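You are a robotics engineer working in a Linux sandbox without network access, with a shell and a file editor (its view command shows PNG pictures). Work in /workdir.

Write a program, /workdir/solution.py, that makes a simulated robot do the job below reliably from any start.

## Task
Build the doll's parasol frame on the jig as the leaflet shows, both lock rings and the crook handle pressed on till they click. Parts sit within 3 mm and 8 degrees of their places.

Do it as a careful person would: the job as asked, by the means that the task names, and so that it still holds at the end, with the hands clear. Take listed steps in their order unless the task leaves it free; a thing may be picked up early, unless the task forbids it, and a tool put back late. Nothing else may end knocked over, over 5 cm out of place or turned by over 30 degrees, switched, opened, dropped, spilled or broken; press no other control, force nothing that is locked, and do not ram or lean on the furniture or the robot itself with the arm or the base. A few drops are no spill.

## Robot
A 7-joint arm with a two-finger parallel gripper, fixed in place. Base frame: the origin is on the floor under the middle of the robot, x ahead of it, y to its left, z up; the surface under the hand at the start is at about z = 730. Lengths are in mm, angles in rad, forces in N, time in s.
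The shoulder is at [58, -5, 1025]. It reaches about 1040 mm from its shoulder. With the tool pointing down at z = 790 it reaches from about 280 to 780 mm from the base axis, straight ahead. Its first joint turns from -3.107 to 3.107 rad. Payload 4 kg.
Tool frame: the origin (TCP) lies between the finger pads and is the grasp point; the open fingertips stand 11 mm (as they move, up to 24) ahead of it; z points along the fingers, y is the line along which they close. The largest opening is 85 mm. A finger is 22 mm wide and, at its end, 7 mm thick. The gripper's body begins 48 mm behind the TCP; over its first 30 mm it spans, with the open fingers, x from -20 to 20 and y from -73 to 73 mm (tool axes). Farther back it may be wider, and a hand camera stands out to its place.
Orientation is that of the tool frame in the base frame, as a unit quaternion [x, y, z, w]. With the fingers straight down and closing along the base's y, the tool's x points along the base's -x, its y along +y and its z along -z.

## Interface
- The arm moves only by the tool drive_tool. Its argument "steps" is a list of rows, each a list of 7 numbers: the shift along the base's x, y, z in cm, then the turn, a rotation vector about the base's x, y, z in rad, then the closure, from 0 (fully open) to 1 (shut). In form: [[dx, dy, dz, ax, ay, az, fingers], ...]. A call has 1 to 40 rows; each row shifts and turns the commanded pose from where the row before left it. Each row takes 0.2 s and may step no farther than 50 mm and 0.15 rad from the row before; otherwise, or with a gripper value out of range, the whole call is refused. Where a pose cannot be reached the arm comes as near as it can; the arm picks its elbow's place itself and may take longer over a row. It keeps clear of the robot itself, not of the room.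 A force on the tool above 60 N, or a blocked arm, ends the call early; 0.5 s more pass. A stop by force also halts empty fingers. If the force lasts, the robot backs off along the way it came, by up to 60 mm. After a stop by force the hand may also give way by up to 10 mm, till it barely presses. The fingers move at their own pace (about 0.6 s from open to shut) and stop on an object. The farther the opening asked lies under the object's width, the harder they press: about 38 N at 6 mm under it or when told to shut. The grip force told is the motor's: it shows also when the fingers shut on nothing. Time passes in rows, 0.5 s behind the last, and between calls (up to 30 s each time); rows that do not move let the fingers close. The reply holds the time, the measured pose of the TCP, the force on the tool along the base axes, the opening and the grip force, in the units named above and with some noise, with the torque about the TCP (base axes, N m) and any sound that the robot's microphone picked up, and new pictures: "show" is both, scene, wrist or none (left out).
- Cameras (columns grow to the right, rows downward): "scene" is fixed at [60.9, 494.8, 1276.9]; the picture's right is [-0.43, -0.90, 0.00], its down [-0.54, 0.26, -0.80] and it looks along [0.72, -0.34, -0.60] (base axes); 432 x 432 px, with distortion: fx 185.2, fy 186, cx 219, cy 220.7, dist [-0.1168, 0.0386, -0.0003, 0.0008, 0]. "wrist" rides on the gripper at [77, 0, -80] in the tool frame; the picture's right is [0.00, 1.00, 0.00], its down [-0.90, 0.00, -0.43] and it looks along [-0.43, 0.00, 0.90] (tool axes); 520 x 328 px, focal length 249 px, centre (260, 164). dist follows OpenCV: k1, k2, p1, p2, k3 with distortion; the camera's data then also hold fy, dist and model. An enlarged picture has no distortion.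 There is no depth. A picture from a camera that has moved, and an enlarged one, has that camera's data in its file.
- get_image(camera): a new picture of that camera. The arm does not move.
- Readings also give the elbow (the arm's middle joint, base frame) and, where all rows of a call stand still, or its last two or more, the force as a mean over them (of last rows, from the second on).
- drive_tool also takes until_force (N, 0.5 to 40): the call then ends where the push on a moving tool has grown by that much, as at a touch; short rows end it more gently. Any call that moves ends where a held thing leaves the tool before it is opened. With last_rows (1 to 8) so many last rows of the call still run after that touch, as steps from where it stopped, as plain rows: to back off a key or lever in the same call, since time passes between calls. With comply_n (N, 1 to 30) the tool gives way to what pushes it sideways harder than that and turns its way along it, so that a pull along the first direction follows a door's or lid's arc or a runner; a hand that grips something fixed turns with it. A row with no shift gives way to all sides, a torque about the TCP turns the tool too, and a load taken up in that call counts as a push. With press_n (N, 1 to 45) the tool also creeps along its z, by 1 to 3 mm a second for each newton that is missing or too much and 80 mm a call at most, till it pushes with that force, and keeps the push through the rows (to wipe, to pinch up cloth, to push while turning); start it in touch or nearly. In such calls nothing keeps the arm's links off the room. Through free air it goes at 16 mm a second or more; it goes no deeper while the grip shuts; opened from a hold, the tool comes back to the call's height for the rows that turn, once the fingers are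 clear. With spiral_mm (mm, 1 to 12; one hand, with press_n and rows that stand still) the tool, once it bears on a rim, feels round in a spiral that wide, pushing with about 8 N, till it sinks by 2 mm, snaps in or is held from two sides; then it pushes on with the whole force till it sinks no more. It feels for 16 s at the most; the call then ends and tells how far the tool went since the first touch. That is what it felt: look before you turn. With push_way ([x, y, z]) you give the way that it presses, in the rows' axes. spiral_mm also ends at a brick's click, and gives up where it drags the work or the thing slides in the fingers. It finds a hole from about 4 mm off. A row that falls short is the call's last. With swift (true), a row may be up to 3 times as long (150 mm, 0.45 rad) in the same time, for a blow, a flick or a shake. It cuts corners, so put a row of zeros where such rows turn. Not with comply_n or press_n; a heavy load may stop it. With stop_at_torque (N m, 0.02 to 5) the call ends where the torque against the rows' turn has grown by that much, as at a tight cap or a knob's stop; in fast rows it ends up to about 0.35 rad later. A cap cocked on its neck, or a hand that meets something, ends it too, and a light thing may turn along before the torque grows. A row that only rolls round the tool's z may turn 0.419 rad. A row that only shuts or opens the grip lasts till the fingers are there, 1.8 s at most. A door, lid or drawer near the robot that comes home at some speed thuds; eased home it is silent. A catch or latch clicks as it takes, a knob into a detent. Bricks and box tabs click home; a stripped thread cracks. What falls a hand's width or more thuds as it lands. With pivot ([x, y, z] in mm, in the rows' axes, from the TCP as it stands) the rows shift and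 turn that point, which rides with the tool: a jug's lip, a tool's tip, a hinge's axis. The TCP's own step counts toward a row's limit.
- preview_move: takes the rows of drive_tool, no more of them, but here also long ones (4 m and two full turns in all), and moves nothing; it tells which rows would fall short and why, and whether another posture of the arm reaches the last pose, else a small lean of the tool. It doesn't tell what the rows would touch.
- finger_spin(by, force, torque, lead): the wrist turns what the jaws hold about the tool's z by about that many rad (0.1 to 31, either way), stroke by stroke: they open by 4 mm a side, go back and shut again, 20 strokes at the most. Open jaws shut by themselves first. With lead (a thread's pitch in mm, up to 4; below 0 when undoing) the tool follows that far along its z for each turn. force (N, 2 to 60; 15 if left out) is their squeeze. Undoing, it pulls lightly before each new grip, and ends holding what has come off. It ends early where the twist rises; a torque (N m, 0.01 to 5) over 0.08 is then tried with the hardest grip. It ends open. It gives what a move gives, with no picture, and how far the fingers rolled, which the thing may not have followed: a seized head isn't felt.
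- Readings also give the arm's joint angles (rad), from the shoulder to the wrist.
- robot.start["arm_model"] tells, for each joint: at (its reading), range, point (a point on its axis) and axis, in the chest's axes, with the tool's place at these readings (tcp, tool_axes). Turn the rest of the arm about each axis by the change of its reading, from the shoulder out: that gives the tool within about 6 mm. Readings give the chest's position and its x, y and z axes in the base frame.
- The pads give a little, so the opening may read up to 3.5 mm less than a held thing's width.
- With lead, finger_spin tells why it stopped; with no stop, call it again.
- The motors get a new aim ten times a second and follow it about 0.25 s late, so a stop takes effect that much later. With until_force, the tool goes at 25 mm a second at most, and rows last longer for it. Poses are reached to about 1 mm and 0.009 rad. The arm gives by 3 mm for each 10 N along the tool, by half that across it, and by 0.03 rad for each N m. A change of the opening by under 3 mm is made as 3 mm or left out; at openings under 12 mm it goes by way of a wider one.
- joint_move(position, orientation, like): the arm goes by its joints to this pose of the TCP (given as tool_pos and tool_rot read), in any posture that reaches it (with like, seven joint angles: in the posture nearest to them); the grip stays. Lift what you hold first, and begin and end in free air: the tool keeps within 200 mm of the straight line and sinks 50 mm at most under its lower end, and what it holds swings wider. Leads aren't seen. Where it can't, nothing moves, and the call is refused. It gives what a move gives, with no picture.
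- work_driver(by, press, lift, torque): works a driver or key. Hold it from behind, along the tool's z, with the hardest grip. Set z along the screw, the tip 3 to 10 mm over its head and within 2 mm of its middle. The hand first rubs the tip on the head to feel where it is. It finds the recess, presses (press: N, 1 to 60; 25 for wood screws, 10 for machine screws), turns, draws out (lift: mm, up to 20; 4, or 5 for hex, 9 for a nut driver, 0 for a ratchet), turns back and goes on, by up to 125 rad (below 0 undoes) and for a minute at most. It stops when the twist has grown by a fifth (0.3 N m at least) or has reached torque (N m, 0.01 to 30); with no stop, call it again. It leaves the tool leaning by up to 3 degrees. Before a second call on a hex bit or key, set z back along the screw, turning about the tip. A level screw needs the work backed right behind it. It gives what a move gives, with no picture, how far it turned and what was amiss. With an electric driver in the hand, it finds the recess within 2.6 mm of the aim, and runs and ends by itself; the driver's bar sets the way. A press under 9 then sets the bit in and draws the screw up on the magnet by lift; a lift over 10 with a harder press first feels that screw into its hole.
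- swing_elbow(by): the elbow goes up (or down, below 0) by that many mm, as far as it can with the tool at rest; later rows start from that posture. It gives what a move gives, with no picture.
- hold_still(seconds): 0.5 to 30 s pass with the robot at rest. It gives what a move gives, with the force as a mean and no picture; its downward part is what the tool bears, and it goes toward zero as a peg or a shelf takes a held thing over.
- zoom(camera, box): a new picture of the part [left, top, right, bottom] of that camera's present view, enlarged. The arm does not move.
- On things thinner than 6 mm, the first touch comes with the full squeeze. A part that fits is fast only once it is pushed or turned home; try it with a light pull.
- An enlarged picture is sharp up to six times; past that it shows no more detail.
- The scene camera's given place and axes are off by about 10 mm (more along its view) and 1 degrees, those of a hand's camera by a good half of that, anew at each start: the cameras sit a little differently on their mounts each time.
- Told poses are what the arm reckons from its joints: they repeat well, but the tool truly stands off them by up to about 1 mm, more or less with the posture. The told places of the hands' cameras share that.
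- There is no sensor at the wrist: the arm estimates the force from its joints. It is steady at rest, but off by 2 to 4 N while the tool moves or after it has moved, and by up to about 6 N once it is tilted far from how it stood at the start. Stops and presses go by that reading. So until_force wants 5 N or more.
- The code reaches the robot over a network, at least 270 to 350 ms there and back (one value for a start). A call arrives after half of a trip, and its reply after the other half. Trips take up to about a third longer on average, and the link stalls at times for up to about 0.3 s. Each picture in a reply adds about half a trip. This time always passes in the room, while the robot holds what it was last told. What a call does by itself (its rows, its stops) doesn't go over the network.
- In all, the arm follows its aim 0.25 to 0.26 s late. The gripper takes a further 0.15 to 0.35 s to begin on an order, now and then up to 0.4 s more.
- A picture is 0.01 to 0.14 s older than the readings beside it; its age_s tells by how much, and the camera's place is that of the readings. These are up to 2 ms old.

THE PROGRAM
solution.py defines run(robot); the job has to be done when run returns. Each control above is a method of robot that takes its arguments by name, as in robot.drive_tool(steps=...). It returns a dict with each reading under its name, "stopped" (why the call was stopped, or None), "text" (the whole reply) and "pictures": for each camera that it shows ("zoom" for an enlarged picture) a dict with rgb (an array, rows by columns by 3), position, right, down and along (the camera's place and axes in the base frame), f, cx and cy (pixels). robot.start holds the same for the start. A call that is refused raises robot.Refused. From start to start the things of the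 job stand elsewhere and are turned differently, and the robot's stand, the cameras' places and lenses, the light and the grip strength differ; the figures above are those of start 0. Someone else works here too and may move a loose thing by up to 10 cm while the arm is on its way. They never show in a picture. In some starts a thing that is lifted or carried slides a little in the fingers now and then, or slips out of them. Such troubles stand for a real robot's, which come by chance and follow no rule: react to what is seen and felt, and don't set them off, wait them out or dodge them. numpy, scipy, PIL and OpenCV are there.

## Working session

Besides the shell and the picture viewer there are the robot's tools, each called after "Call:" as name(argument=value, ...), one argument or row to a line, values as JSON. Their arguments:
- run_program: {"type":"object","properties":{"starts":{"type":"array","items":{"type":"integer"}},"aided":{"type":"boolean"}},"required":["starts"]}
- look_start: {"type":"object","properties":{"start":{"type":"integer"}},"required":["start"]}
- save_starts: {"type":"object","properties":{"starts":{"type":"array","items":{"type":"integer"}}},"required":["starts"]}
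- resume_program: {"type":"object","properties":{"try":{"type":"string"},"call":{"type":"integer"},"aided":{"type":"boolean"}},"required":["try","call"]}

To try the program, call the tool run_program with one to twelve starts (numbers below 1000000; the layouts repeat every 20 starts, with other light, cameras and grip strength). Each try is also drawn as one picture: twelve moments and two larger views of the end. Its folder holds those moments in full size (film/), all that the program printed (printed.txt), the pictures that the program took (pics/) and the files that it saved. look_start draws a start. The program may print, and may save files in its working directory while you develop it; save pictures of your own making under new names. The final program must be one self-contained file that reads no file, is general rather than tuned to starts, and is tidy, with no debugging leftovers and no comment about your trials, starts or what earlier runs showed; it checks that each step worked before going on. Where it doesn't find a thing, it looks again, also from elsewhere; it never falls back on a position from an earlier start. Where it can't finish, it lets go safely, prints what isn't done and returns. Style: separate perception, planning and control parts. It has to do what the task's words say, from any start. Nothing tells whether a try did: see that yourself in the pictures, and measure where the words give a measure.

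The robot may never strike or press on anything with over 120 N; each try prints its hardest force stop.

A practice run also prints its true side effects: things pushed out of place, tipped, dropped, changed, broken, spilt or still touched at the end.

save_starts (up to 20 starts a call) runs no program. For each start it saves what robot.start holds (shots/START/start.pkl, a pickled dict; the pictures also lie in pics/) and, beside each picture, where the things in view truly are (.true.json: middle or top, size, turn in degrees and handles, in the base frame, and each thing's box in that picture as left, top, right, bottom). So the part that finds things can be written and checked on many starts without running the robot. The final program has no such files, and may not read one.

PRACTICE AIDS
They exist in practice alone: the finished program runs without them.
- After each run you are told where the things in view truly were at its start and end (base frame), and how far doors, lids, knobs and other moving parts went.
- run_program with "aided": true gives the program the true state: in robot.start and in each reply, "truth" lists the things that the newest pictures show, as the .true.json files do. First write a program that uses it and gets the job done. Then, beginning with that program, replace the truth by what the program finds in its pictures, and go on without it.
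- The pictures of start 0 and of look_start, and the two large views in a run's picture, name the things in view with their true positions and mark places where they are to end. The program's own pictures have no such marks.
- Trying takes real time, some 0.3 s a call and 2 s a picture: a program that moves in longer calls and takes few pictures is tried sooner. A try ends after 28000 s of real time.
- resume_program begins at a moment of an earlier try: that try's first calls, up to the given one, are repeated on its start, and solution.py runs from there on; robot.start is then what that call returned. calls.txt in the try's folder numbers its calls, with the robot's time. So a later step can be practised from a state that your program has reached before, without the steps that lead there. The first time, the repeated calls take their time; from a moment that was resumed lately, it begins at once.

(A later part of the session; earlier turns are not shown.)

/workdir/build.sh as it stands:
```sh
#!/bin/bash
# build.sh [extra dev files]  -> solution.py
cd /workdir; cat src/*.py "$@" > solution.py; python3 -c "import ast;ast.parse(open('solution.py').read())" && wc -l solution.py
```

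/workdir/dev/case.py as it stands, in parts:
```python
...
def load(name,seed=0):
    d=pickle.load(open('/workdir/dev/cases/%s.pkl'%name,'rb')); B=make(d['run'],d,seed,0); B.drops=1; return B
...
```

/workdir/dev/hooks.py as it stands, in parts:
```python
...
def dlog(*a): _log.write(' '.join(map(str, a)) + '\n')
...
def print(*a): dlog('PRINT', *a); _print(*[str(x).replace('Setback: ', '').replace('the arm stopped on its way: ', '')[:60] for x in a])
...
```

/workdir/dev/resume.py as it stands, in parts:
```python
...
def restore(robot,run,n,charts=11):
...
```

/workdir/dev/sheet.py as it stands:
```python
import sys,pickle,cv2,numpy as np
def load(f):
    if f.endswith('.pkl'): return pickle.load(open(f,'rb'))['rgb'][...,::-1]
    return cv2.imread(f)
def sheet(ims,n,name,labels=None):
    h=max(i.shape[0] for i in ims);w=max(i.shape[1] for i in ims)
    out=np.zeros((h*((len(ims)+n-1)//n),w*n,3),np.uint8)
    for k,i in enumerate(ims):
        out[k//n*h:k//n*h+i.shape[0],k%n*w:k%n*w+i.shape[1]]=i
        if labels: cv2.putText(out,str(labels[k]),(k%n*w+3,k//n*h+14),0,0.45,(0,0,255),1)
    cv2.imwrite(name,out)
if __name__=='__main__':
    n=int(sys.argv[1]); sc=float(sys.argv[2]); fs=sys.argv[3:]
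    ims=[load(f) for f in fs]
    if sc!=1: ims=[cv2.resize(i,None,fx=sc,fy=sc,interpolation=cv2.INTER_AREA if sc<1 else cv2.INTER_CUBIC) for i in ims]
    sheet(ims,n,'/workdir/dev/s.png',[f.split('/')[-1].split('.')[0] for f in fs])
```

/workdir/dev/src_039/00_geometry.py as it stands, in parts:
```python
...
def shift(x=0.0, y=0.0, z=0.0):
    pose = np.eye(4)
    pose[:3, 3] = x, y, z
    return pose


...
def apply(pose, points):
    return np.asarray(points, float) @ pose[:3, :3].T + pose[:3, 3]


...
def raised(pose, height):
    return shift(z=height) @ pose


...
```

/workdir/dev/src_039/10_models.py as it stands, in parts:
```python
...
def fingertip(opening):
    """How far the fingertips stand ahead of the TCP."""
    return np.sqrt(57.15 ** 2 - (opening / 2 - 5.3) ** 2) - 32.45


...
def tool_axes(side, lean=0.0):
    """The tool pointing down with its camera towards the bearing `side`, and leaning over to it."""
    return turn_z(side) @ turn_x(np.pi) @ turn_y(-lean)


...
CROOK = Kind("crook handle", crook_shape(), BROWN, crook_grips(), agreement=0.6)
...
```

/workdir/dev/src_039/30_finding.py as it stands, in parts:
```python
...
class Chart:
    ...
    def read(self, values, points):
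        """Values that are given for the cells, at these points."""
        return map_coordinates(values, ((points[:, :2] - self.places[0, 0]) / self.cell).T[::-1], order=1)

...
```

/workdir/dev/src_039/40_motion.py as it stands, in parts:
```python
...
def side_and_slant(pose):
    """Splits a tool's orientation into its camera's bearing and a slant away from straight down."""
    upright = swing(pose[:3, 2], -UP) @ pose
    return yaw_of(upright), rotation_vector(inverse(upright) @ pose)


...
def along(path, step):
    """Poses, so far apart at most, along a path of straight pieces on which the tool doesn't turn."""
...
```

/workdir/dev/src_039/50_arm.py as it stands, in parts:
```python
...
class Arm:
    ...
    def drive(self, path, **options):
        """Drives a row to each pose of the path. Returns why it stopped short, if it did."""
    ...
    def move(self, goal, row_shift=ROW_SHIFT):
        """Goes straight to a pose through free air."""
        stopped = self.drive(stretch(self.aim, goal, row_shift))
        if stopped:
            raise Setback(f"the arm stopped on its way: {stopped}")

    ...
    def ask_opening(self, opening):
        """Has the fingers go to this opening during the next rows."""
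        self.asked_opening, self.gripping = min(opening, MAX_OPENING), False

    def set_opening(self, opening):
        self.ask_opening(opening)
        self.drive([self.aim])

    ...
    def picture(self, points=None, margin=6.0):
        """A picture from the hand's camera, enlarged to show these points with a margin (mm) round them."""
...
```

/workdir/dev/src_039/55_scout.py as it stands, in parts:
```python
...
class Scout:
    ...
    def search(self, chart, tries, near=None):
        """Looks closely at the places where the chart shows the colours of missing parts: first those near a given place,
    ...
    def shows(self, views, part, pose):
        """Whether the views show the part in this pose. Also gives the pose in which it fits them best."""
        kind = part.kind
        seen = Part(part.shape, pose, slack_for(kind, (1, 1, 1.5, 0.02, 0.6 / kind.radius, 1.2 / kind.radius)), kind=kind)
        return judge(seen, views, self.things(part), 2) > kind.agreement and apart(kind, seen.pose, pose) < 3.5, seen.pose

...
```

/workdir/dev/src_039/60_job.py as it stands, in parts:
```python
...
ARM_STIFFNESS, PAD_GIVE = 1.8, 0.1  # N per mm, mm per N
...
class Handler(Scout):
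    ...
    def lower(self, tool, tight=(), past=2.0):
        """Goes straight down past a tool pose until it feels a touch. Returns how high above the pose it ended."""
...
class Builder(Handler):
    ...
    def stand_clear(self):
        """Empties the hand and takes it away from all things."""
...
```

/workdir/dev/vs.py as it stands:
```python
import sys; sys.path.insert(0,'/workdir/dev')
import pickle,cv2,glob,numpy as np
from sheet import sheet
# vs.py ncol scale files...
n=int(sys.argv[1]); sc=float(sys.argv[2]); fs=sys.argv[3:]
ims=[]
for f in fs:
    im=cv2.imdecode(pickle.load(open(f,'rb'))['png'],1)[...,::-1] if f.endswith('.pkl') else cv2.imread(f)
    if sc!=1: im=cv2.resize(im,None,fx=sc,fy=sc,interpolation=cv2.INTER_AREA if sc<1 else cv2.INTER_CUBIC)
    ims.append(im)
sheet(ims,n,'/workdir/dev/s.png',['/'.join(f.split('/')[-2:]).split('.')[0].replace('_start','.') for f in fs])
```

```bash
cd /workdir && cat src/55_scout.py
```

```text
# ======================================================================================
# Control: looking round
# ======================================================================================

KIT = {NOTCH: 1, RUNNER: 1, CUP: 1, RING: 2, SLEEVE: 1, COLLAR: 1, CROOK: 1, RIB: 6, STRETCHER: 6}
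WORKSPACE = (np.array([300.0, 200.0]), 850, 5)


class Scout:
    """Moves the hand's camera about, and keeps what is known of the things."""

    def __init__(self, arm):
        self.arm = arm
        self.fixtures, self.parts = {}, []
        self.chart, self.overviews = None, 0
        self.done, self.last_seen, self.barren = {}, None, []

    @property
    def held(self):
        return next((part for part in self.parts if part.in_hand), None)

    @property
    def jig(self):
        return self.fixtures[JIG]

    def things(self, without=None):
        return [body for body in [*self.fixtures.values(), *self.parts] if body is not without and not body.in_hand]

    def carried(self):
        opening = self.arm.opening if self.held else max(self.arm.opening, self.arm.asked_opening)
        return hand_bodies(opening) + [self.held] * (self.held is not None)

    def reach(self, work):
        """Goes round all known things to the first of these tool poses, in a posture fit for them all, if there is a way."""
        arm, obstacles, may_swap = self.arm, Obstacles(self.things()), True
        for allowed, rise in ((130, 0), (30, 0), (30, 60)):
            clear = way_out(arm.aim, obstacles, self.carried())
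            clear = raised(clear, rise * (clear[2, 3] < TABLE_Z + 300))
            if clear[2, 3] > arm.aim[2, 3] + 1:
                arm.move(clear, 10)
            arm.centre_elbow(allowed)
            route = RoutePlanner(arm.aim, arm.joints, work, obstacles, self.carried(), self.chart).best(may_swap)
            if route and arm.follow(route):
                return True
            may_swap = route is None
        return False

    def travel(self, work):
        if not self.reach(work):
            raise Setback("there is no free route")

    def look(self, points, distance, elevation, side=None, avoid=(), margin=6.0):
        """Goes to see the points from a free viewpoint."""
        points = np.atleast_2d(points)
        middle = (points.min(0) + points.max(0)) / 2
        for _ in range(3):
            pose = plan_view(middle, distance, elevation, Obstacles(self.things()), self.arm.joints, self.carried(), side, avoid)
            if pose is None:
                break
            if self.reach([pose]):
                return self.arm.picture(points, margin)
            avoid = [*avoid, bearing(apply(pose, NOMINAL_MOUNT[:3, 3]) - middle)]
        raise Setback("there is no free viewpoint")

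    def look_round(self, points, distance, elevations, margin, shunned=()):
        """Views of the points from different sides, and if possible not from the shunned ones."""
        views, middle = [], np.atleast_2d(points).mean(0)
        for elevation in elevations:
            taken = [bearing(view.eye - middle) for view in views]
            views.append(self.look(points, distance, elevation * DEG, avoid=[*taken, *shunned], margin=margin))
        return views

    def overview(self):
        """Charts the table from a fan of high viewpoints, each time from other ones."""
        if not self.held:
            self.arm.ask_opening(MAX_OPENING)
        wider, radius = 12 * (self.overviews % 4), (540, 470, 600)[self.overviews % 3]
        self.overviews += 1
        sides = np.arange(-42 - wider, 110 + wider, 25) * DEG
        if self.chart is not None and JIG in self.fixtures:
            table = self.chart.places[self.chart.table > 0]
            sides = [side for side in sides if norm(table - 600 * heading(side)[:2]).min() < 60]
        if bearing(self.arm.aim[:3, 3]) > np.mean(sides):
            sides = sides[::-1]
        views = []
        for side in sides:
            self.travel([shift(*(radius * heading(side) + (TABLE_Z + 420) * UP)) @ tool_axes(side + np.pi / 2, -25 * DEG)])
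            views.append(self.arm.picture())
        self.arm.lens.balance(views)
        self.chart = Chart(views, *WORKSPACE)

    def survey(self):
        """Finds the fixtures and all parts."""
        for attempt in range(4):
            self.overview()
            found = {fixture: self.chart.find_fixture(fixture) for fixture in FIXTURES}
            found = {fixture: Body(fixture.shape, pose) for fixture, (score, pose) in found.items() if score > FIXTURE_SCORE}
            if len(found) == len(FIXTURES) or (attempt and {JIG, BOARD, RACK} <= set(found)):
                break
        else:
            raise Impasse("the jig, the board or the rack is nowhere to be seen")
        self.fixtures, self.parts = found, []
        views = self.calibrate()
        for fixture in (BOARD, RACK):
            views.append(self.measure(fixture))
            self.parts += [Part(kind.shape, found[fixture].pose @ place, kind=kind) for kind, place in fixture.holds]
        if LEAFLET in found:
            found[LEAFLET].slack = (12, 20, 0, 0, 0, 0.04)
            fit(self.chart.views, [found[LEAFLET]], reach=10)
        self.jig.pose = self.jig.pose @ turn_z(SIXTH * round(wrap(yaw_of(found[BOARD].pose) - yaw_of(self.jig.pose)) / SIXTH))
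        self.chart = Chart(self.chart.views + views, *WORKSPACE)
        self.search(self.chart, 2)
        for _ in range(2):
            self.find_missing()

    def calibrate(self):
        """Finds the jig's exact pose, and how the camera truly sits on the hand."""
        self.jig.slack, lens_slack = (6, 6, 0, 0, 0, 0.04), [6, 6, 10, 0.012, 0.012, 0.012]
        fit(self.chart.views, [self.jig], reach=7, lens_slack=lens_slack, wobble=0.4)
        centre = apply(self.jig.pose, [0, 0, 110])
        views = [self.look(centre, distance, elevation * DEG, bearing(centre) + turned, margin=200)
                 for turned, distance, elevation in ((-2, 200, 52), (-0.9, 290, 62), (0.4, 190, 72), (1.9, 200, 48))]
        fit(views, [self.jig], reach=10, lens_slack=lens_slack, wobble=0.4)
        if self.jig.score < FIXTURE_SCORE:
            raise Setback("the jig doesn't look as it should")
        return views

    def measure(self, fixture):
        """Finds the exact pose of the board or the rack, and which way round it stands with its load of parts."""
        body = self.fixtures[fixture]
        slab = Body(Shape().prism(fixture.patch, 0, fixture.level), body.pose, (6, 6, 0, 0, 0, 0.04))
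        fit(self.chart.views, [slab], self.things(body), 6)
        loaded = Body(Shape().add(fixture.shape, np.eye(4)), slab.pose, (2, 2, 0, 0, 0, 0.01))
        for kind, place in fixture.holds:
            loaded.shape.add(kind.shape, place)
        view = self.look(apply(slab.pose, fixture.patch), 330, 80 * DEG, margin=50)
        best_fit([view], loaded, [slab.pose, slab.pose @ turn_z(np.pi)], self.things(body), 4)
        body.pose = loaded.pose
        return view

    def jig_in(self, chart):
        """The jig's pose as a chart shows it, turned as little as may be from its known one."""
        pose = chart.find_fixture(JIG)[1]
        return pose @ turn_z(SIXTH * round(wrap(yaw_of(self.jig.pose) - yaw_of(pose)) / SIXTH))

    def track_jig(self):
        """Looks at the jig and follows it, with all that is on it, if it has been pushed. Returns views lined up with it."""
        views = self.look_round(apply(self.jig.pose, [0, 0, 50]), 250, (68, 68), 150)
        others = [*self.things(self.jig), *filter(None, [self.held])]
        seen = Body(JIG.shape, self.jig.pose, (5, 5, 0, 0, 0, 0.04))
        fit(views, [seen], others, 8, wobble=0.3)
        if seen.score < FIXTURE_SCORE:
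            seen.pose = self.jig_in(Chart(views, self.jig.pose[:3, 3], 330, 4))
            fit(views, [seen], others, 8, wobble=0.3)
        if seen.score < FIXTURE_SCORE:
            self.overview()
            seen.pose = self.jig_in(self.chart)
            views = self.look_round(apply(seen.pose, [0, 0, 50]), 280, (68, 68), 150)
            fit(views, [seen], others, 8, wobble=0.3)
        if seen.score < FIXTURE_SCORE:
            raise Setback("the jig isn't to be seen")
        if np.max(np.divide(gap(seen.pose, self.jig.pose), (1.1, 0.008))) > 1:
            motion = seen.pose @ inverse(self.jig.pose)
            for body in (self.jig, *self.done.values()):
                body.pose = motion @ body.pose
        fit(views, [Body(JIG.shape, self.jig.pose)], others, 3, wobble=0.7)
        return views

    def missing(self):
        return [kind for kind, count in KIT.items() for _ in range(count - sum(part.kind is kind for part in self.parts))]

    def forget(self, part):
        self.last_seen = apply(self.arm.pose @ part.pose if part.in_hand else part.pose, part.kind.middle)
        self.parts.remove(part)
        self.barren = []
        self.done = {step: other for step, other in self.done.items() if other is not part}

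    def find_missing(self, near=None):
        """Finds the parts whose places aren't known: first round a given place, then all over the table."""
        if near is not None and self.missing():
            near = np.r_[near[:2], TABLE_Z + 30]
            views = self.look_round(near, 270, (70, 66, 66), 300)
            self.review(views)
            self.search(Chart(views, near, 260, 3), 2, near)
        if self.missing():
            self.overview()
            self.search(self.chart, min(self.overviews, 4), near)

    def search(self, chart, tries, near=None):
        """Looks closely at the places where the chart shows the colours of missing parts: first those near a given place,
        last those that have been looked at in vain."""
        def promise(kind, score, place):
            letdowns = sum(other is kind and norm((spot - place)[:2]) < 40 for other, spot in self.barren)
            return score * 0.5 ** letdowns / (1 if near is None else 1 + (norm((place - near)[:2]) / 300) ** 2)

        for kind in self.missing():
            known = self.parts + [body for fixture, body in self.fixtures.items() if fixture is LEAFLET]
            clues = [clues_in(view, kind, known, self.chart.table_in(view)) for view in chart.views]
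            for _, place in sorted(chart.spots(kind, clues), key=lambda spot: -promise(kind, *spot))[:tries]:
                if self.identify(kind, find_bar(kind, chart.views, clues, place) if isinstance(kind, Rod) else place[None]):
                    break
                self.barren.append((kind, place))

    def look_closely(self, kind, points, margin, count, earlier=()):
        """Close views of a part at these points (its middle, or a rod's two ends), from other sides than the earlier ones."""
        shunned = [bearing(view.eye - points.mean(0)) for view in earlier]
        if isinstance(kind, Rod):
            shunned += [bearing(points[0] - points[1]), bearing(points[1] - points[0])]
            return self.look_round(points, 150 + 0.6 * kind.radius, (60, 60)[:count], margin, shunned)
        return self.look_round(points, 150 + 1.5 * kind.radius, (70, 60)[-count:], 1.3 * kind.radius + margin, shunned)

    def identify(self, kind, points):
        """Looks closely at these points; if such a part lies there, it is added to the known ones."""
        try:
            views = self.look_closely(kind, points, 22, 2)
            part = locate(kind, views, points.mean(0), self.things())
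            if part:
                views += self.look_closely(kind, apply(part.pose, kind.marks), 16, 1, views)
                part = polish(part, views, self.things())
        except Setback:
            return False
        return self.admit(part)

    def admit(self, part):
        """Adds a part that has been seen to the known ones, unless it is one of them."""
        if part is None or any(other.kind is part.kind and apart(part.kind, part.pose, other.pose) < 3 for other in self.parts):
            return False
        self.parts.append(replace(part, stray=True))
        return True

    def unsecured(self):
        """The parts that a knock may shift: the loose ones, and the rods that no lock ring holds yet."""
        rings = sum(step.kind is RING for step in self.done)
        return [part for part in self.parts if part not in self.done.values() or part.kind in (RIB, STRETCHER)[rings:]]

    def shows(self, views, part, pose):
        """Whether the views show the part in this pose. Also gives the pose in which it fits them best."""
        kind = part.kind
        seen = Part(part.shape, pose, slack_for(kind, (1, 1, 1.5, 0.02, 0.6 / kind.radius, 1.2 / kind.radius)), kind=kind)
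        return judge(seen, views, self.things(part), 2) > kind.agreement and apart(kind, seen.pose, pose) < 3.5, seen.pose

    def review(self, views):
        """Looks closely at the unsecured parts that these views don't show where they are thought to be."""
        for part in self.unsecured():
            points = apply(part.pose, part.kind.paint[0][1])
            good = [view for view in views if view.scale_at(part.middle) > 0.7
                    and np.mean(view.frames(view.project(points)) & ~view.hidden(points, self.things(part))) > 0.6]
            if good and not self.shows(good, part, part.pose)[0]:
                self.recheck(part)

    def examine(self, part, likely):
        """The part as close views show it at or near its pose, if they do. A likely pose is kept unless they speak against it."""
        views = self.look_closely(part.kind, apply(part.pose, part.kind.marks), 16, 2)
        return part if likely and self.shows(views, part, part.pose)[0] else polish(part, views, self.things(part))

    def recheck(self, part):
        """Tells whether close views show a part in its known pose. If not, it is taken for loose or for missing."""
        seen = self.examine(part, part in self.done.values())
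        if seen and apart(part.kind, seen.pose, part.pose) < 3.5:
            return True
        self.forget(part)
        self.admit(seen)
        return False
```

```bash
cd /workdir && python3 - <<'E'
import glob,re
for run in sorted(glob.glob('runs/03[2-9]*')+glob.glob('runs/02[5-9]*')):
    try: L=open(run+'/log.txt').read().split('\n')
    except: continue
    step=None; out=[]
    for l in L:
        m=re.search(r'========== (\d+)',l)
        if m: step=int(m.group(1))
        m=re.search(r"'until_force': (27|34|40)\} pos \[([^\]]*)\] F \[([^\]]*)\] w ([\d.]+)(.*)",l)
        if m and step==19:
            out.append('%s:%s%s'%(m.group(1),m.group(3).split()[2],'*' if 'snap' in m.group(5) else ''))
    if out: print(run[5:],' '.join(out))
E
grep -m3 -n "gripper_force" runs/039_start162/calls.txt | head; head -c 600 runs/039_start162/calls.txt
```

```text
025_start11 27:23.5*
025_start4 27:27.6*
025_start5 27:27.2*
025_start6 27:23.9
025_start9 27:28.1*
026_start12 27:24.2*
026_start13 27:26.7*
026_start14 27:25.4*
026_start16 27:22.3 34:23.5*
026_start19 27:25.4*
027_start0 27:0.*
027_start10 27:23.7*
027_start12 27:24.8*
027_start18 27:24.*
027_start3 27:22.5*
027_start7 27:24.6*
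032_start101 27:27.3*
032_start102 27:27.4*
032_start104 27:27.9*
032_start105 27:25.7*
032_start106 27:22.3 34:23.3 40:12.2 27:7. 34:7.9 40:13.6 27:2.9*
032_start109 27:25.6*
032_start111 27:1.9*
032_start113 27:17.8*
032_start114 27:19. 34:24.3*
032_start115 27:26.*
032_start117 27:28.5*
033_start114 27:23.4*
035_start114 27:17.9*
037_start123 27:23.9 34:19.1 40:16.7 27:21.1*
037_start126 27:26.6 34:19.3*
037_start130 27:19.1*
037_start133 27:22.5*
037_start134 27:25.3*
037_start138 27:24.3 34:18.6*
037_start139 27:23.8*
038_start140 27:17.2*
038_start147 27:25.1*
038_start148 27:17.6 34:15.4 40:18.5 27:17.5 34:17.6 40:19.2 27:18.1*
038_start150 27:23.4*
038_start152 27:22.5 34:17.3 40:16.9 27:20.4 34:17.8 40:16.6 27:20.2 34:17.7*
038_start156 27:24.1 34:19.*
039_start161 27:23.7
039_start162 27:18.5 34:18.2 40:18.2 27:19.5 34:18.4 40:18.1 27:20.4 34:20.3*
039_start163 27:25.2 34:23.5*
039_start165 27:24.3*
039_start169 27:24.3*
039_start174 27:16.7 34:22. 40:16.3 27:17.6 34:17.7 40:20.5 27:16. 34:20.1 40:16.3 27:17. 34:16.3 40:17.9 27:19.1 34:13.2 40:19.3 27:22. 34:16.1 40:18.8 27:19.9 34:17.8*
039_start177 27:20.6 34:20.3 40:16. 27:19.1 34:18.3 40:18.2 27:16.8 34:22. 40:19.2 27:16.6 34:16.5 40:19.9 27:17.8 34:22.2 40:17.3 27:16. 34:22.6 40:16.8 27:17.8 34:22.4 40:16.6 27:19.9 34:19.1 40:21. 27:17.6 34:22.7 40:17. 27:16.9 34:17.9 40:19.7 27:16.3*
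1 3.4 s drive_tool
2 3.7 s get_image
3 6.1 s drive_tool
4 6.4 s get_image
5 8.8 s drive_tool
6 9.1 s get_image
7 11.5 s drive_tool
8 11.8 s get_image
9 14.2 s drive_tool
10 14.6 s get_image
11 16.9 s drive_tool
12 17.2 s get_image
13 19.6 s drive_tool
14 19.9 s get_image
15 29.4 s drive_tool
16 29.7 s get_image
17 32.7 s drive_tool
18 33.0 s zoom
19 36.8 s drive_tool
20 37.1 s get_image
21 40.6 s drive_tool
22 40.9 s get_image
23 46.1 s drive_tool
24 46.4 s zoom
25 50.9 s drive_tool
26 51.2 s zoom
27 58.3 s drive_tool
28 58.6 s zoom
29 62.5 s drive_tool
30 62.8 s zoom
31 72.1 s drive_tool
32 7
```

```bash
cd /workdir && awk '/========== 19/{f=1} f' runs/039_start177/log.txt | grep -E "^>>|^<<|until_force|PRINT|in hand|!!" | cut -c1-150 | head -120
```

```text
>> advance ========== 19 crook handle
>> take crook handle at [648. 274. 774.] up [-0.06  0.    1.  ] w 13.0 at [ 4.  0. 58.] z [ 0. -0. -1.] cost -0.3 waycost 0.8
  #332 790.5s drive_tool9 up-5 {'until_force': 8.0} pos [640.9 280.9 798.4] F [-0.6  1.3  0.1] w 25.6  
    in hand off grip [-0.56  0.13  0.    0.83  0.63  1.36]
  #338 807.1s drive_tool16 up-5 {'until_force': 8.0} pos [343.7 436.8 971.9] F [-0.2  1.1  4.9] w 13.2  
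<< lower ended -0.0 False
  #339 810.0s drive_tool10 up-1 {'until_force': 27} pos [344.  437.4 968.8] F [-3.6 -3.4 20.6] w 13.2  
  #341 815.5s drive_tool14 up-1 {'until_force': 34} pos [343.6 437.6 962.5] F [-2.4 -3.9 20.3] w 13.2  
  #343 820.4s drive_tool12 up-1 {'until_force': 40} pos [343.7 437.4 957.3] F [-2.1 -0.6 16. ] w 13.6  
<< press ended 0.0 False
>> release at [341. 440. 914.] up [0. 0. 1.] tool z [ 0.   -0.01 -1.  ]
<< advance cpu 1.2
>> advance ========== 19 crook handle
>> take crook handle at [353. 427. 946.] up [0. 0. 1.] w 13.0 at [ 4.  0. 58.] z [ 0. -0. -1.] cost -0.3 waycost 0.1
  #352 832.9s drive_tool9 up-5 {'until_force': 8.0} pos [343.3 436.2 972.6] F [-0.6  0.   0.6] w 25.2  
  #355 836.9s drive_tool2 up-1 {'until_force': 8.0} pos [344.3 436.9 973.2] F [-0.4 -0.2  5.8] w 13.2  
<< lower ended 1.5 False
  #356 839.7s drive_tool10 up-1 {'until_force': 27} pos [344.3 437.  966.5] F [-2.2 -1.  19.1] w 13.2  
  #358 844.6s drive_tool12 up-1 {'until_force': 34} pos [344.4 437.1 962.9] F [-3.7 -2.6 18.3] w 13.2  
  #360 849.5s drive_tool12 up-1 {'until_force': 40} pos [344.4 436.8 958. ] F [-4.2 -1.  18.2] w 13.6  
<< press ended 0.0 False
>> release at [341. 440. 914.] up [0. 0. 1.] tool z [-0.    0.01 -1.  ]
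>> take crook handle at [353. 427. 946.] up [0. 0. 1.] w 13.0 at [ 4.  0. 58.] z [ 0. -0. -1.] cost -0.3 waycost 0.1
  #369 862.0s drive_tool9 up-5 {'until_force': 8.0} pos [344.1 437.4 972.6] F [-2.   0.9  1.4] w 25.2  
    in hand off grip [ 0.66 -0.26 -0.81  0.04 -0.52  0.36]
  #375 872.8s drive_tool15 up-5 {'until_force': 8.0} pos [343.5 436.7 972.6] F [-1.4  1.4  4.4] w 13.2  
<< lower ended 0.0 False
  #376 875.6s drive_tool10 up-1 {'until_force': 27} pos [343.7 437.4 966. ] F [-1.8 -0.3 16.8] w 13.2  
  #378 880.3s drive_tool11 up-1 {'until_force': 34} pos [344.3 437.  965.6] F [-2.3 -1.9 22. ] w 13.2  
  #380 885.5s drive_tool13 up-1 {'until_force': 40} pos [344.  437.1 961.1] F [-0.6 -0.7 19.2] w 13.2  
<< press ended 0.0 False
>> release at [341. 440. 914.] up [0. 0. 1.] tool z [-0.    0.02 -1.  ]
<< advance cpu 1.1
>> advance ========== 19 crook handle
>> take crook handle at [353. 427. 946.] up [0. 0. 1.] w 13.0 at [ 4.  0. 58.] z [ 0. -0. -1.] cost -0.3 waycost 0.1
  #389 898.1s drive_tool9 up-5 {'until_force': 8.0} pos [343.6 437.1 972.9] F [-1.6 -0.5  0.6] w 25.2  
  #392 902.1s drive_tool2 up-1 {'until_force': 8.0} pos [343.7 437.3 973.1] F [-2.4  1.1  6. ] w 13.2  
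<< lower ended 1.4 False
  #393 905.0s drive_tool10 up-1 {'until_force': 27} pos [344.  437.  965.6] F [-1.8  1.5 16.6] w 13.2  
  #395 909.7s drive_tool11 up-1 {'until_force': 34} pos [344.1 437.1 962. ] F [-3.4 -2.2 16.5] w 13.2  
  #397 914.4s drive_tool11 up-1 {'until_force': 40} pos [344.2 437.1 960.6] F [-3.7 -2.  19.9] w 13.2  
<< press ended 0.0 False
>> release at [341. 440. 914.] up [0. 0. 1.] tool z [ 0.    0.01 -1.  ]
>> take crook handle at [353. 427. 946.] up [0. 0. 1.] w 13.0 at [ 4.  0. 58.] z [ 0. -0. -1.] cost -0.3 waycost 0.1
  #406 927.1s drive_tool9 up-5 {'until_force': 8.0} pos [344.  437.2 972.7] F [-1.2  0.5  1.4] w 25.2  
    in hand off grip [-0.04 -0.01  0.03  0.17  0.09  0.34]
  #412 938.1s drive_tool15 up-5 {'until_force': 8.0} pos [344.3 437.2 972.4] F [-2.1 -0.7  4.5] w 13.2  
<< lower ended -0.1 False
  #413 941.0s drive_tool10 up-1 {'until_force': 27} pos [343.9 437.7 966.2] F [-2.9 -3.8 17.8] w 13.2  
  #415 945.8s drive_tool11 up-1 {'until_force': 34} pos [343.9 437.9 965.5] F [-3.5 -5.  22.2] w 13.2  
  #417 951.2s drive_tool13 up-1 {'until_force': 40} pos [343.5 437.9 959.1] F [-3.9 -1.8 17.3] w 13.6  
<< press ended 0.0 False
>> release at [341. 440. 914.] up [0. 0. 1.] tool z [-0.01  0.01 -1.  ]
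<< advance cpu 1.2
>> advance ========== 19 crook handle
>> take crook handle at [353. 427. 946.] up [0. 0. 1.] w 13.0 at [ 4.  0. 58.] z [ 0. -0. -1.] cost -0.3 waycost 0.1
  #426 964.1s drive_tool9 up-5 {'until_force': 8.0} pos [344.3 437.1 971.6] F [-0.5  1.   0.9] w 25.2  
  #429 968.1s drive_tool2 up-1 {'until_force': 8.0} pos [344.  437.1 971.9] F [-1.2  1.1  3.8] w 13.2  
<< lower ended 0.2 False
  #430 970.9s drive_tool10 up-1 {'until_force': 27} pos [343.9 437.2 965.6] F [-3.  -0.7 16. ] w 13.2  
  #432 975.6s drive_tool11 up-1 {'until_force': 34} pos [344.2 437.4 965.2] F [-4.7 -3.4 22.6] w 13.2  
  #434 981.1s drive_tool14 up-1 {'until_force': 40} pos [344.  437.5 957.3] F [-1.7 -1.7 16.8] w 13.6  
<< press ended 0.0 False
>> release at [341. 440. 914.] up [0. 0. 1.] tool z [ 0.    0.01 -1.  ]
>> take crook handle at [353. 427. 946.] up [0. 0. 1.] w 13.0 at [ 4.  0. 58.] z [ 0. -0. -1.] cost -0.3 waycost 0.1
  #443 993.5s drive_tool9 up-5 {'until_force': 8.0} pos [344.8 437.  971.9] F [-1.4  0.1  1.6] w 25.2  
    in hand off grip [-0.19 -0.05 -0.11  0.44 -0.26  0.82]
  #449 1004.6s drive_tool15 up-5 {'until_force': 8.0} pos [344.5 436.6 971.9] F [-0.8  1.4  4.5] w 13.2  
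<< lower ended -0.1 False
  #450 1007.4s drive_tool10 up-1 {'until_force': 27} pos [344.6 437.1 965.6] F [-1.6 -0.7 17.8] w 13.2  
  #452 1012.1s drive_tool11 up-1 {'until_force': 34} pos [344.8 436.8 964.9] F [-4.8 -2.3 22.4] w 13.2  
  #454 1017.4s drive_tool13 up-1 {'until_force': 40} pos [345.  436.5 957.1] F [-3.6 -1.1 16.6] w 13.6  
<< press ended 0.0 False
>> release at [341. 440. 914.] up [0. 0. 1.] tool z [-0.    0.01 -1.  ]
<< advance cpu 1.2
>> advance ========== 19 crook handle
>> take crook handle at [353. 427. 946.] up [0. 0. 1.] w 13.0 at [ 4.  0. 58.] z [ 0. -0. -1.] cost -0.3 waycost 0.1
  #463 1030.1s drive_tool9 up-5 {'until_force': 8.0} pos [345.  437.  972.6] F [-0.9 -0.2  1.4] w 25.2  
  #466 1034.3s drive_tool3 up-1 {'until_force': 8.0} pos [344.7 437.1 972.7] F [-1.4 -0.8  6.1] w 13.2  
<< lower ended 1.0 False
  #467 1037.1s drive_tool10 up-1 {'until_force': 27} pos [344.5 437.4 966.1] F [-2.6 -3.3 19.9] w 13.2  
  #469 1042.1s drive_tool12 up-1 {'until_force': 34} pos [344.4 437.4 961.5] F [-3.9 -2.2 19.1] w 13.2  
  #471 1046.8s drive_tool11 up-1 {'until_force': 40} pos [344.7 437.3 959.8] F [-3.8 -3.1 21. ] w 13.2  
<< press ended 0.0 False
>> release at [341. 440. 914.] up [0. 0. 1.] tool z [ 0.    0.01 -1.  ]
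>> take crook handle at [353. 427. 946.] up [0. 0. 1.] w 13.0 at [ 4.  0. 58.] z [ 0. -0. -1.] cost -0.3 waycost 0.1
  #480 1059.3s drive_tool9 up-5 {'until_force': 8.0} pos [344.9 437.2 972. ] F [-0.5  0.3  1.8] w 25.2  
    in hand off grip [-0.38  0.09  0.07  0.4  -0.19  0.85]
  #486 1070.4s drive_tool16 up-5 {'until_force': 8.0} pos [344.9 436.5 972. ] F [-1.5 -1.   5.4] w 13.2  
<< lower ended 0.2 False
  #487 1073.2s drive_tool10 up-1 {'until_force': 27} pos [344.9 437.  965.4] F [-3.  -1.6 17.6] w 13.2  
  #489 1077.9s drive_tool11 up-1 {'until_force': 34} pos [345.  436.8 965.1] F [-3.2 -2.8 22.7] w 13.2  
  #491 1083.4s drive_tool14 up-1 {'until_force': 40} pos [345.1 436.9 956.7] F [-3.1 -1.7 17. ] w 13.6  
<< press ended 0.0 False
>> release at [341. 440. 914.] up [0. 0. 1.] tool z [-0.01  0.01 -1.  ]
<< advance cpu 1.2
>> advance ========== 19 crook handle
>> take crook handle at [353. 427. 946.] up [0. 0. 1.] w 13.0 at [ 4.  0. 58.] z [ 0. -0. -1.] cost -0.3 waycost 0.1
  #500 1096.0s drive_tool9 up-5 {'until_force': 8.0} pos [344.2 437.2 972.4] F [-1.6  0.5  1.3] w 25.2  
  #503 1100.0s drive_tool2 up-1 {'until_force': 8.0} pos [344.2 437.3 972.4] F [-1.   0.2  3.7] w 13.2  
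<< lower ended 0.7 False
  #504 1102.8s drive_tool10 up-1 {'until_force': 27} pos [344.5 437.5 965.8] F [-1.6 -1.9 16.9] w 13.2  
  #506 1107.7s drive_tool12 up-1 {'until_force': 34} pos [344.  437.7 961.4] F [-3.  -2.2 17.9] w 13.2  
  #508 1112.4s drive_tool11 up-1 {'until_force': 40} pos [344.3 437.8 959.7] F [-3.6 -3.3 19.7] w 13.2  
<< press ended 0.0 False
>> release at [341. 440. 914.] up [0. 0. 1.] tool z [-0.    0.01 -1.  ]
>> take crook handle at [353. 427. 946.] up [0. 0. 1.] w 13.0 at [ 4.  0. 58.] z [ 0. -0. -1.] cost -0.3 waycost 0.1
  #517 1124.9s drive_tool9 up-5 {'until_force': 8.0} pos [344.6 437.4 972.7] F [-1.6  0.7  2. ] w 25.2  
    in hand off grip [ 0.18 -0.19 -0.93  0.1  -0.38  0.15]
  #523 1136.0s drive_tool15 up-5 {'until_force': 8.0} pos [344.3 436.7 973. ] F [-0.5  0.8  4.9] w 13.2  
<< lower ended 0.1 False
  #524 1138.8s drive_tool10 up-1 {'until_force': 27} pos [344.5 437.2 965.3] F [-3.5 -1.5 16.3] w 13.2  heard: snap
<< press ended 1.0 True
>> release at [341. 440. 914.] up [0. 0. 1.] tool z [-0.01  0.01 -1.  ]
<< advance cpu 1.3
>> stand_clear peak MB 378 cpu 88
PRINT The frame is built.
```

```bash
cd /workdir && awk '/========== 19/{f=1} f' runs/039_start161/log.txt | grep -E "^>>|^<<|until_force|PRINT|in hand|!!|heard" | cut -c1-150 | head -30; cat dev/resume.py; cat dev/r1.py | head -40
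```

```text
>> advance ========== 19 crook handle
>> take crook handle at [717. 266. 774.] up [-0.06  0.    1.  ] w 13.0 at [-3.  0. 60.] z [ 0.26 -0.   -0.97] cost 0.2 waycost 0.5
  #350 850.3s drive_tool9 up-5 {'until_force': 8.0} pos [704.4 279.7 800.8] F [0.3 0.5 0. ] w 24.8  
    in hand off grip [-0.11 -0.03 -0.5   0.24 -0.11  1.13]
  #356 867.2s drive_tool15 up-5 {'until_force': 8.0} pos [410.2 441.7 973.9] F [-2.1 -0.1  4.1] w 13.1  
<< lower ended -0.3 False
  #357 870.1s drive_tool10 up-1 {'until_force': 27} pos [410.4 441.8 972.9] F [-4.8 -3.3 23.7] w 13.1  
  #358 872.0s drive_tool5 up18  pos [409.8 441.6 971.5] F [-0.5 -1.4 -6.4] w 13.1  heard: snap
<< press ended 1.0 True
>> release at [412. 440. 914.] up [0. 0. 1.] tool z [ 0.18 -0.18 -0.97]
<< advance cpu 1.0
>> stand_clear peak MB 405 cpu 87
PRINT The frame is built.


# ---------------- dev resume ----------------
import glob
_SH={f.name:f for f in FIXTURES}
_KI={k.name.replace(' ',''):k for k in KIT}
def _load(run,n):
    d=pickle.load(open('/workdir/runs/%s/v%03d.pkl'%(run,n),'rb')); d['rgb']=cv2.imdecode(d['png'],1); return d
def restore(robot,run,n,charts=11):
    d=_load(run,n)
    if 'wrist' not in robot.start.get('pictures',{}):
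        robot.start.setdefault('pictures',{}).update(robot.get_image(camera='wrist')['pictures'])
    if 'tool_pos' not in robot.start or 'joint angles' not in robot.start:
        robot.start.update({k:v for k,v in robot.hold_still(seconds=0.5).items() if k!='pictures'})
    B=Builder(Arm(robot)); L=B.arm.lens; L.pose,L.told_places=d['lens'][0],[d['lens'][1]]*15; L.balance([View(_load(run,k),L,85) for k in range(1,8)])
    B.arm.asked_opening=d['asked']
    if d['grip']: B.grip=Grip(d['grip'][0],d['grip'][1],0,d['grip'][2]); B.dithers=iter(DITHER)
    for a,p,h,pl in d['state']:
        if a in _SH: B.fixtures[_SH[a]]=Body(_SH[a].shape,p)
        else:
            B.parts.append(Part(_KI[a].shape,p,in_hand=h,kind=_KI[a]))
            if pl is not None: B.done[LEAFLET_STEPS[pl]]=B.parts[-1]
    B.chart=Chart([View(_load(run,k),L,85) for k in range(1,charts+1)],*WORKSPACE)
    B.survey=lambda:None
    return B


def run(robot):
    t=robot.start.get('time',0)
    try:
        if t>1000:
            B=restore(robot,'032_start114',116)
            for _ in range(3): B.persist(B.advance)
        else:
            B=restore(robot,'032_start108',24)
            B.arm.gripping=True; B.arm.asked_opening=0
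            B.recover(); B.persist(B.advance)
    except Impasse as e: print(e)
    B.stand_clear(); print([s.kind.name for s in B.left][:3])
```

```bash
cd /workdir; awk '/#343 /{f=1} f' runs/039_start177/log.txt | head -14 | cut -c1-150; sed -n 340,350p runs/039_start177/calls.txt; python3 - <<'E'
import glob,pickle
for f in sorted(glob.glob('/workdir/runs/039_start177/v*.pkl'))[80:100]:
    d=pickle.load(open(f,'rb'))
    for t in d['truth'] or []:
        if 'handle' in t['name']: print(f[-8:],d['call'],t['name'],t['centre'],t['yaw'],t['tilt'])
E
```

```text
  #343 820.4s drive_tool12 up-1 {'until_force': 40} pos [343.7 437.4 957.3] F [-2.1 -0.6 16. ] w 13.6  
  #344 822.0s drive_tool4 up12  pos [343.5 437.  959.6] F [-0.5  0.1  0.3] w 13.6  
<< press ended 0.0 False
>> release at [341. 440. 914.] up [0. 0. 1.] tool z [ 0.   -0.01 -1.  ]
  #345 823.1s drive_tool1 up0  pos [343.5 437.2 959.8] F [-0.4  0.2  0.2] w 13.6  
  #346 824.6s drive_tool1 up0  pos [343.5 437.2 959.8] F [-0.5  0.3  0.4] w 25.2  
  #347 826.5s drive_tool5 up38  pos [343.8 437.1 997.9] F [-0.2  1.3 -0.6] w 25.2  
  pic86 #348 zoom 2.8 view-aim [-0.59  0.28  0.55] q [ 0.84  0.56 -0.27  1.26  0.15  1.34  1.22]
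fit89 check_place crookhandle worth 0.85 edge 0.70 d [-1.09  0.36  0.23 -0.14  0.65 -0.7 ]
<< advance cpu 1.2
>> advance ========== 19 crook handle
>> take crook handle at [353. 427. 946.] up [0. 0. 1.] w 13.0 at [ 4.  0. 58.] z [ 0. -0. -1.] cost -0.3 waycost 0.1
  #349 828.4s drive_tool2 up13  pos [ 344.   436.7 1010.5] F [-1.3  0.7  0.8] w 25.2  
  pic87 #350 zoom 2.9 view-aim [-0.04  0.26  0.45] q [ 0.84  0.55 -0.28  1.25  0.15  1.36  1.24]
340 811.8 s drive_tool
341 815.5 s drive_tool
342 817.1 s drive_tool
343 820.4 s drive_tool
344 822.0 s drive_tool
345 823.1 s drive_tool
346 824.6 s drive_tool
347 826.5 s drive_tool
348 826.8 s zoom
349 828.4 s drive_tool
350 828.8 s zoom
```

```bash
cd /workdir && cat > dev/r1.py <<'E'


def run(robot):
    t=robot.start.get('time',0)
    B=restore(robot,'039_start177',86); arm=B.arm
    crook=next(p for p in B.parts if p.kind is CROOK)
    side=side_and_slant(arm.pose)[0]
    top=apply(crook.pose,[18,0,65.4])
    tool=shift(*top)@tool_axes(side)@shift(z=-fingertip(0))
    dlog('tool',tool[:3,3])
    arm.move(raised(arm.aim,30)); arm.ask_opening(0); arm.move(raised(tool,20)); arm.drive([arm.aim])
    arm.picture(apply(crook.pose,crook.shape.corners))
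    B.lower(tool)
    for force in (18,24,30,36,40):
        depths = np.arange((tool - arm.aim)[2, 3] + 1, force / ARM_STIFFNESS + 3, 1.5)
        arm.drive([raised(tool, -depth) for depth in depths], until_force=force)
        arm.drive([arm.aim]*3)
        arm.picture(apply(crook.pose,crook.shape.corners))
        eased = raised(tool,1)
        arm.drive(along([arm.aim, eased], 5)[1:] + [eased])
        if arm.clicked: break
    arm.move(raised(tool,30),10); arm.set_opening(40)
    print(B.shows([arm.picture(apply(crook.pose,crook.shape.corners))],crook,crook.pose)[0])
    B.stand_clear()
E
./build.sh dev/hooks.py dev/resume.py dev/r1.py
```

```text
2896 solution.py
```

Call:
resume_program(
  try="039_start177",
  call=348,
  aided=true,
)

```text
start 177: the program ran to its end; ended at 847 s after 15 calls; force stops 0; side effects: none; picture: runs/040_start177/film.png
truly, at the start (base frame, mm): short black notch middle [609.0, 128.0, 742.0], turned -138.0 degrees; yellow stop sleeve middle [534.0, 289.0, 753.0], turned -45.0 degrees; tall green runner middle [494.0, 57.0, 759.0], turned 112.0 degrees; gold tip cup middle [593.0, 271.0, 748.0], turned 122.0 degrees; red collar middle [583.0, 339.0, 751.0], turned -45.0 degrees; long bamboo rib middle [89.0, 760.0, 760.0], turned 35.0 degrees; red stretcher middle [-24.0, 680.0, 755.0], turned 35.0 degrees; long bamboo rib middle [108.0, 733.0, 760.0], turned 35.0 degrees; red stretcher middle [-5.0, 652.0, 755.0], turned 35.0 degrees; long bamboo rib middle [128.0, 705.0, 760.0], turned 35.0 degrees; red stretcher middle [15.0, 625.0, 755.0], turned 35.0 degrees; long bamboo rib middle [148.0, 677.0, 760.0], turned 35.0 degrees; red stretcher middle [35.0, 597.0, 755.0], turned 35.0 degrees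; long bamboo rib middle [167.0, 649.0, 760.0], turned 35.0 degrees; red stretcher middle [54.0, 569.0, 755.0], turned 35.0 degrees; long bamboo rib middle [187.0, 622.0, 760.0], turned 35.0 degrees
truly, at the end (base frame, mm): tall green runner middle [341.0, 440.0, 832.0], turned 135.0 degrees; gold tip cup middle [341.0, 440.0, 896.0], turned -178.0 degrees; red collar middle [341.0, 440.0, 908.0], turned -29.0 degrees; long bamboo rib middle [318.0, 355.0, 778.0], turned -105.0 degrees; red stretcher middle [328.0, 391.0, 801.0], turned -105.0 degrees; long bamboo rib middle [255.0, 417.0, 778.0], turned -165.0 degrees; red stretcher middle [292.0, 427.0, 801.0], turned -165.0 degrees; long bamboo rib middle [278.0, 503.0, 778.0], turned 135.0 degrees; red stretcher middle [305.0, 476.0, 801.0], turned 135.0 degrees; long bamboo rib middle [364.0, 527.0, 778.0], turned 75.0 degrees; red stretcher middle [354.0, 489.0, 801.0], turned 75.0 degrees; long bamboo rib middle [427.0, 464.0, 778.0], turned 15.0 degrees; red stretcher middle [390.0, 453.0, 801.0], turned 15.0 degrees; long bamboo rib middle [404.0, 377.0, 778.0], turned -45.0 degrees; white lock ring middle [341.0, 440.0, 783.0], turned -30.0 degrees; white lock ring middle [341.0, 440.0, 829.0], turned -15.0 degrees
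True
```

```bash
cd /workdir && cut -c1-170 runs/040_start177/log.txt; ls runs/040_start177/pics | tail; python3 dev/vs.py 3 0.8 $(ls runs/040_start177/pics/*.png | tail -6)
```

```text
tool [ 353.35  427.08 1003.85]
  #1 829.2s drive_tool3 up30  pos [ 343.8  437.2 1028.2] F [-1.5  0.6  0.6] w 25.2  
  #2 830.5s drive_tool2 up-2  pos [ 353.3  427.  1024.5] F [-1.5  1.3  0.3] w 0.0  
  #3 831.5s drive_tool1 up0  pos [ 353.1  427.3 1024.2] F [-1.2  0.9  0. ] w 0.0  
  pic1 #4 zoom 3.4 view-aim [-0.58  0.8   0.44] q [ 0.81  0.54 -0.28  1.22  0.14  1.4   1.25]
  #5 833.3s drive_tool2 up0  pos [ 353.5  426.4 1024.3] F [-0.7  2.2 -0.1] w 0.0  
  #6 836.0s drive_tool9 up-5 {'until_force': 8.0} pos [ 353.   426.7 1003.5] F [-1.2  0.5  4.3] w 0.0  
<< lower ended -0.4 False
  #7 838.2s drive_tool7 up-1 {'until_force': 18} pos [ 355.   426.6 1001.6] F [-2.1 -3.2 16.6] w 0.0  heard: snap
  #8 839.6s drive_tool3 up0  pos [ 355.   426.6 1001.6] F [-2.1 -3.3 16.8] w 0.0  
  pic2 #9 zoom 2.7 view-aim [ 1.28  0.13 10.01] q [ 0.81  0.55 -0.28  1.29  0.15  1.32  1.25]
  #10 841.8s drive_tool4 up13  pos [ 353.5  426.7 1004.3] F [-1.3  0.1  0.3] w 0.0  
  #11 843.6s drive_tool5 up29  pos [ 353.9  426.6 1033.6] F [-1.1  0.4 -0.3] w 0.0  
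  #12 845.1s drive_tool1 up0  pos [ 353.9  426.5 1033.7] F [-1.   0.4 -0.1] w 40.0  
  pic3 #13 zoom 3.6 view-aim [-0.22 -0.19 -0.13] q [ 0.81  0.53 -0.28  1.21  0.15  1.42  1.25]
fit1 run crookhandle worth 0.87 edge 0.74 d [-0.09 -0.63 -1.91 -0.63  0.27 -0.86]
PRINT True
>> stand_clear peak MB 147 cpu 2
  #14 847.2s drive_tool3 up60  pos [ 352.8  426.8 1093.8] F [-0.2  0.4 -1.1] w 40.0  
393_zoom.json
393_zoom.png
394_wrist.json
394_wrist.png
398_zoom.json
398_zoom.png
403_zoom.json
403_zoom.png
407_zoom.json
407_zoom.png
```

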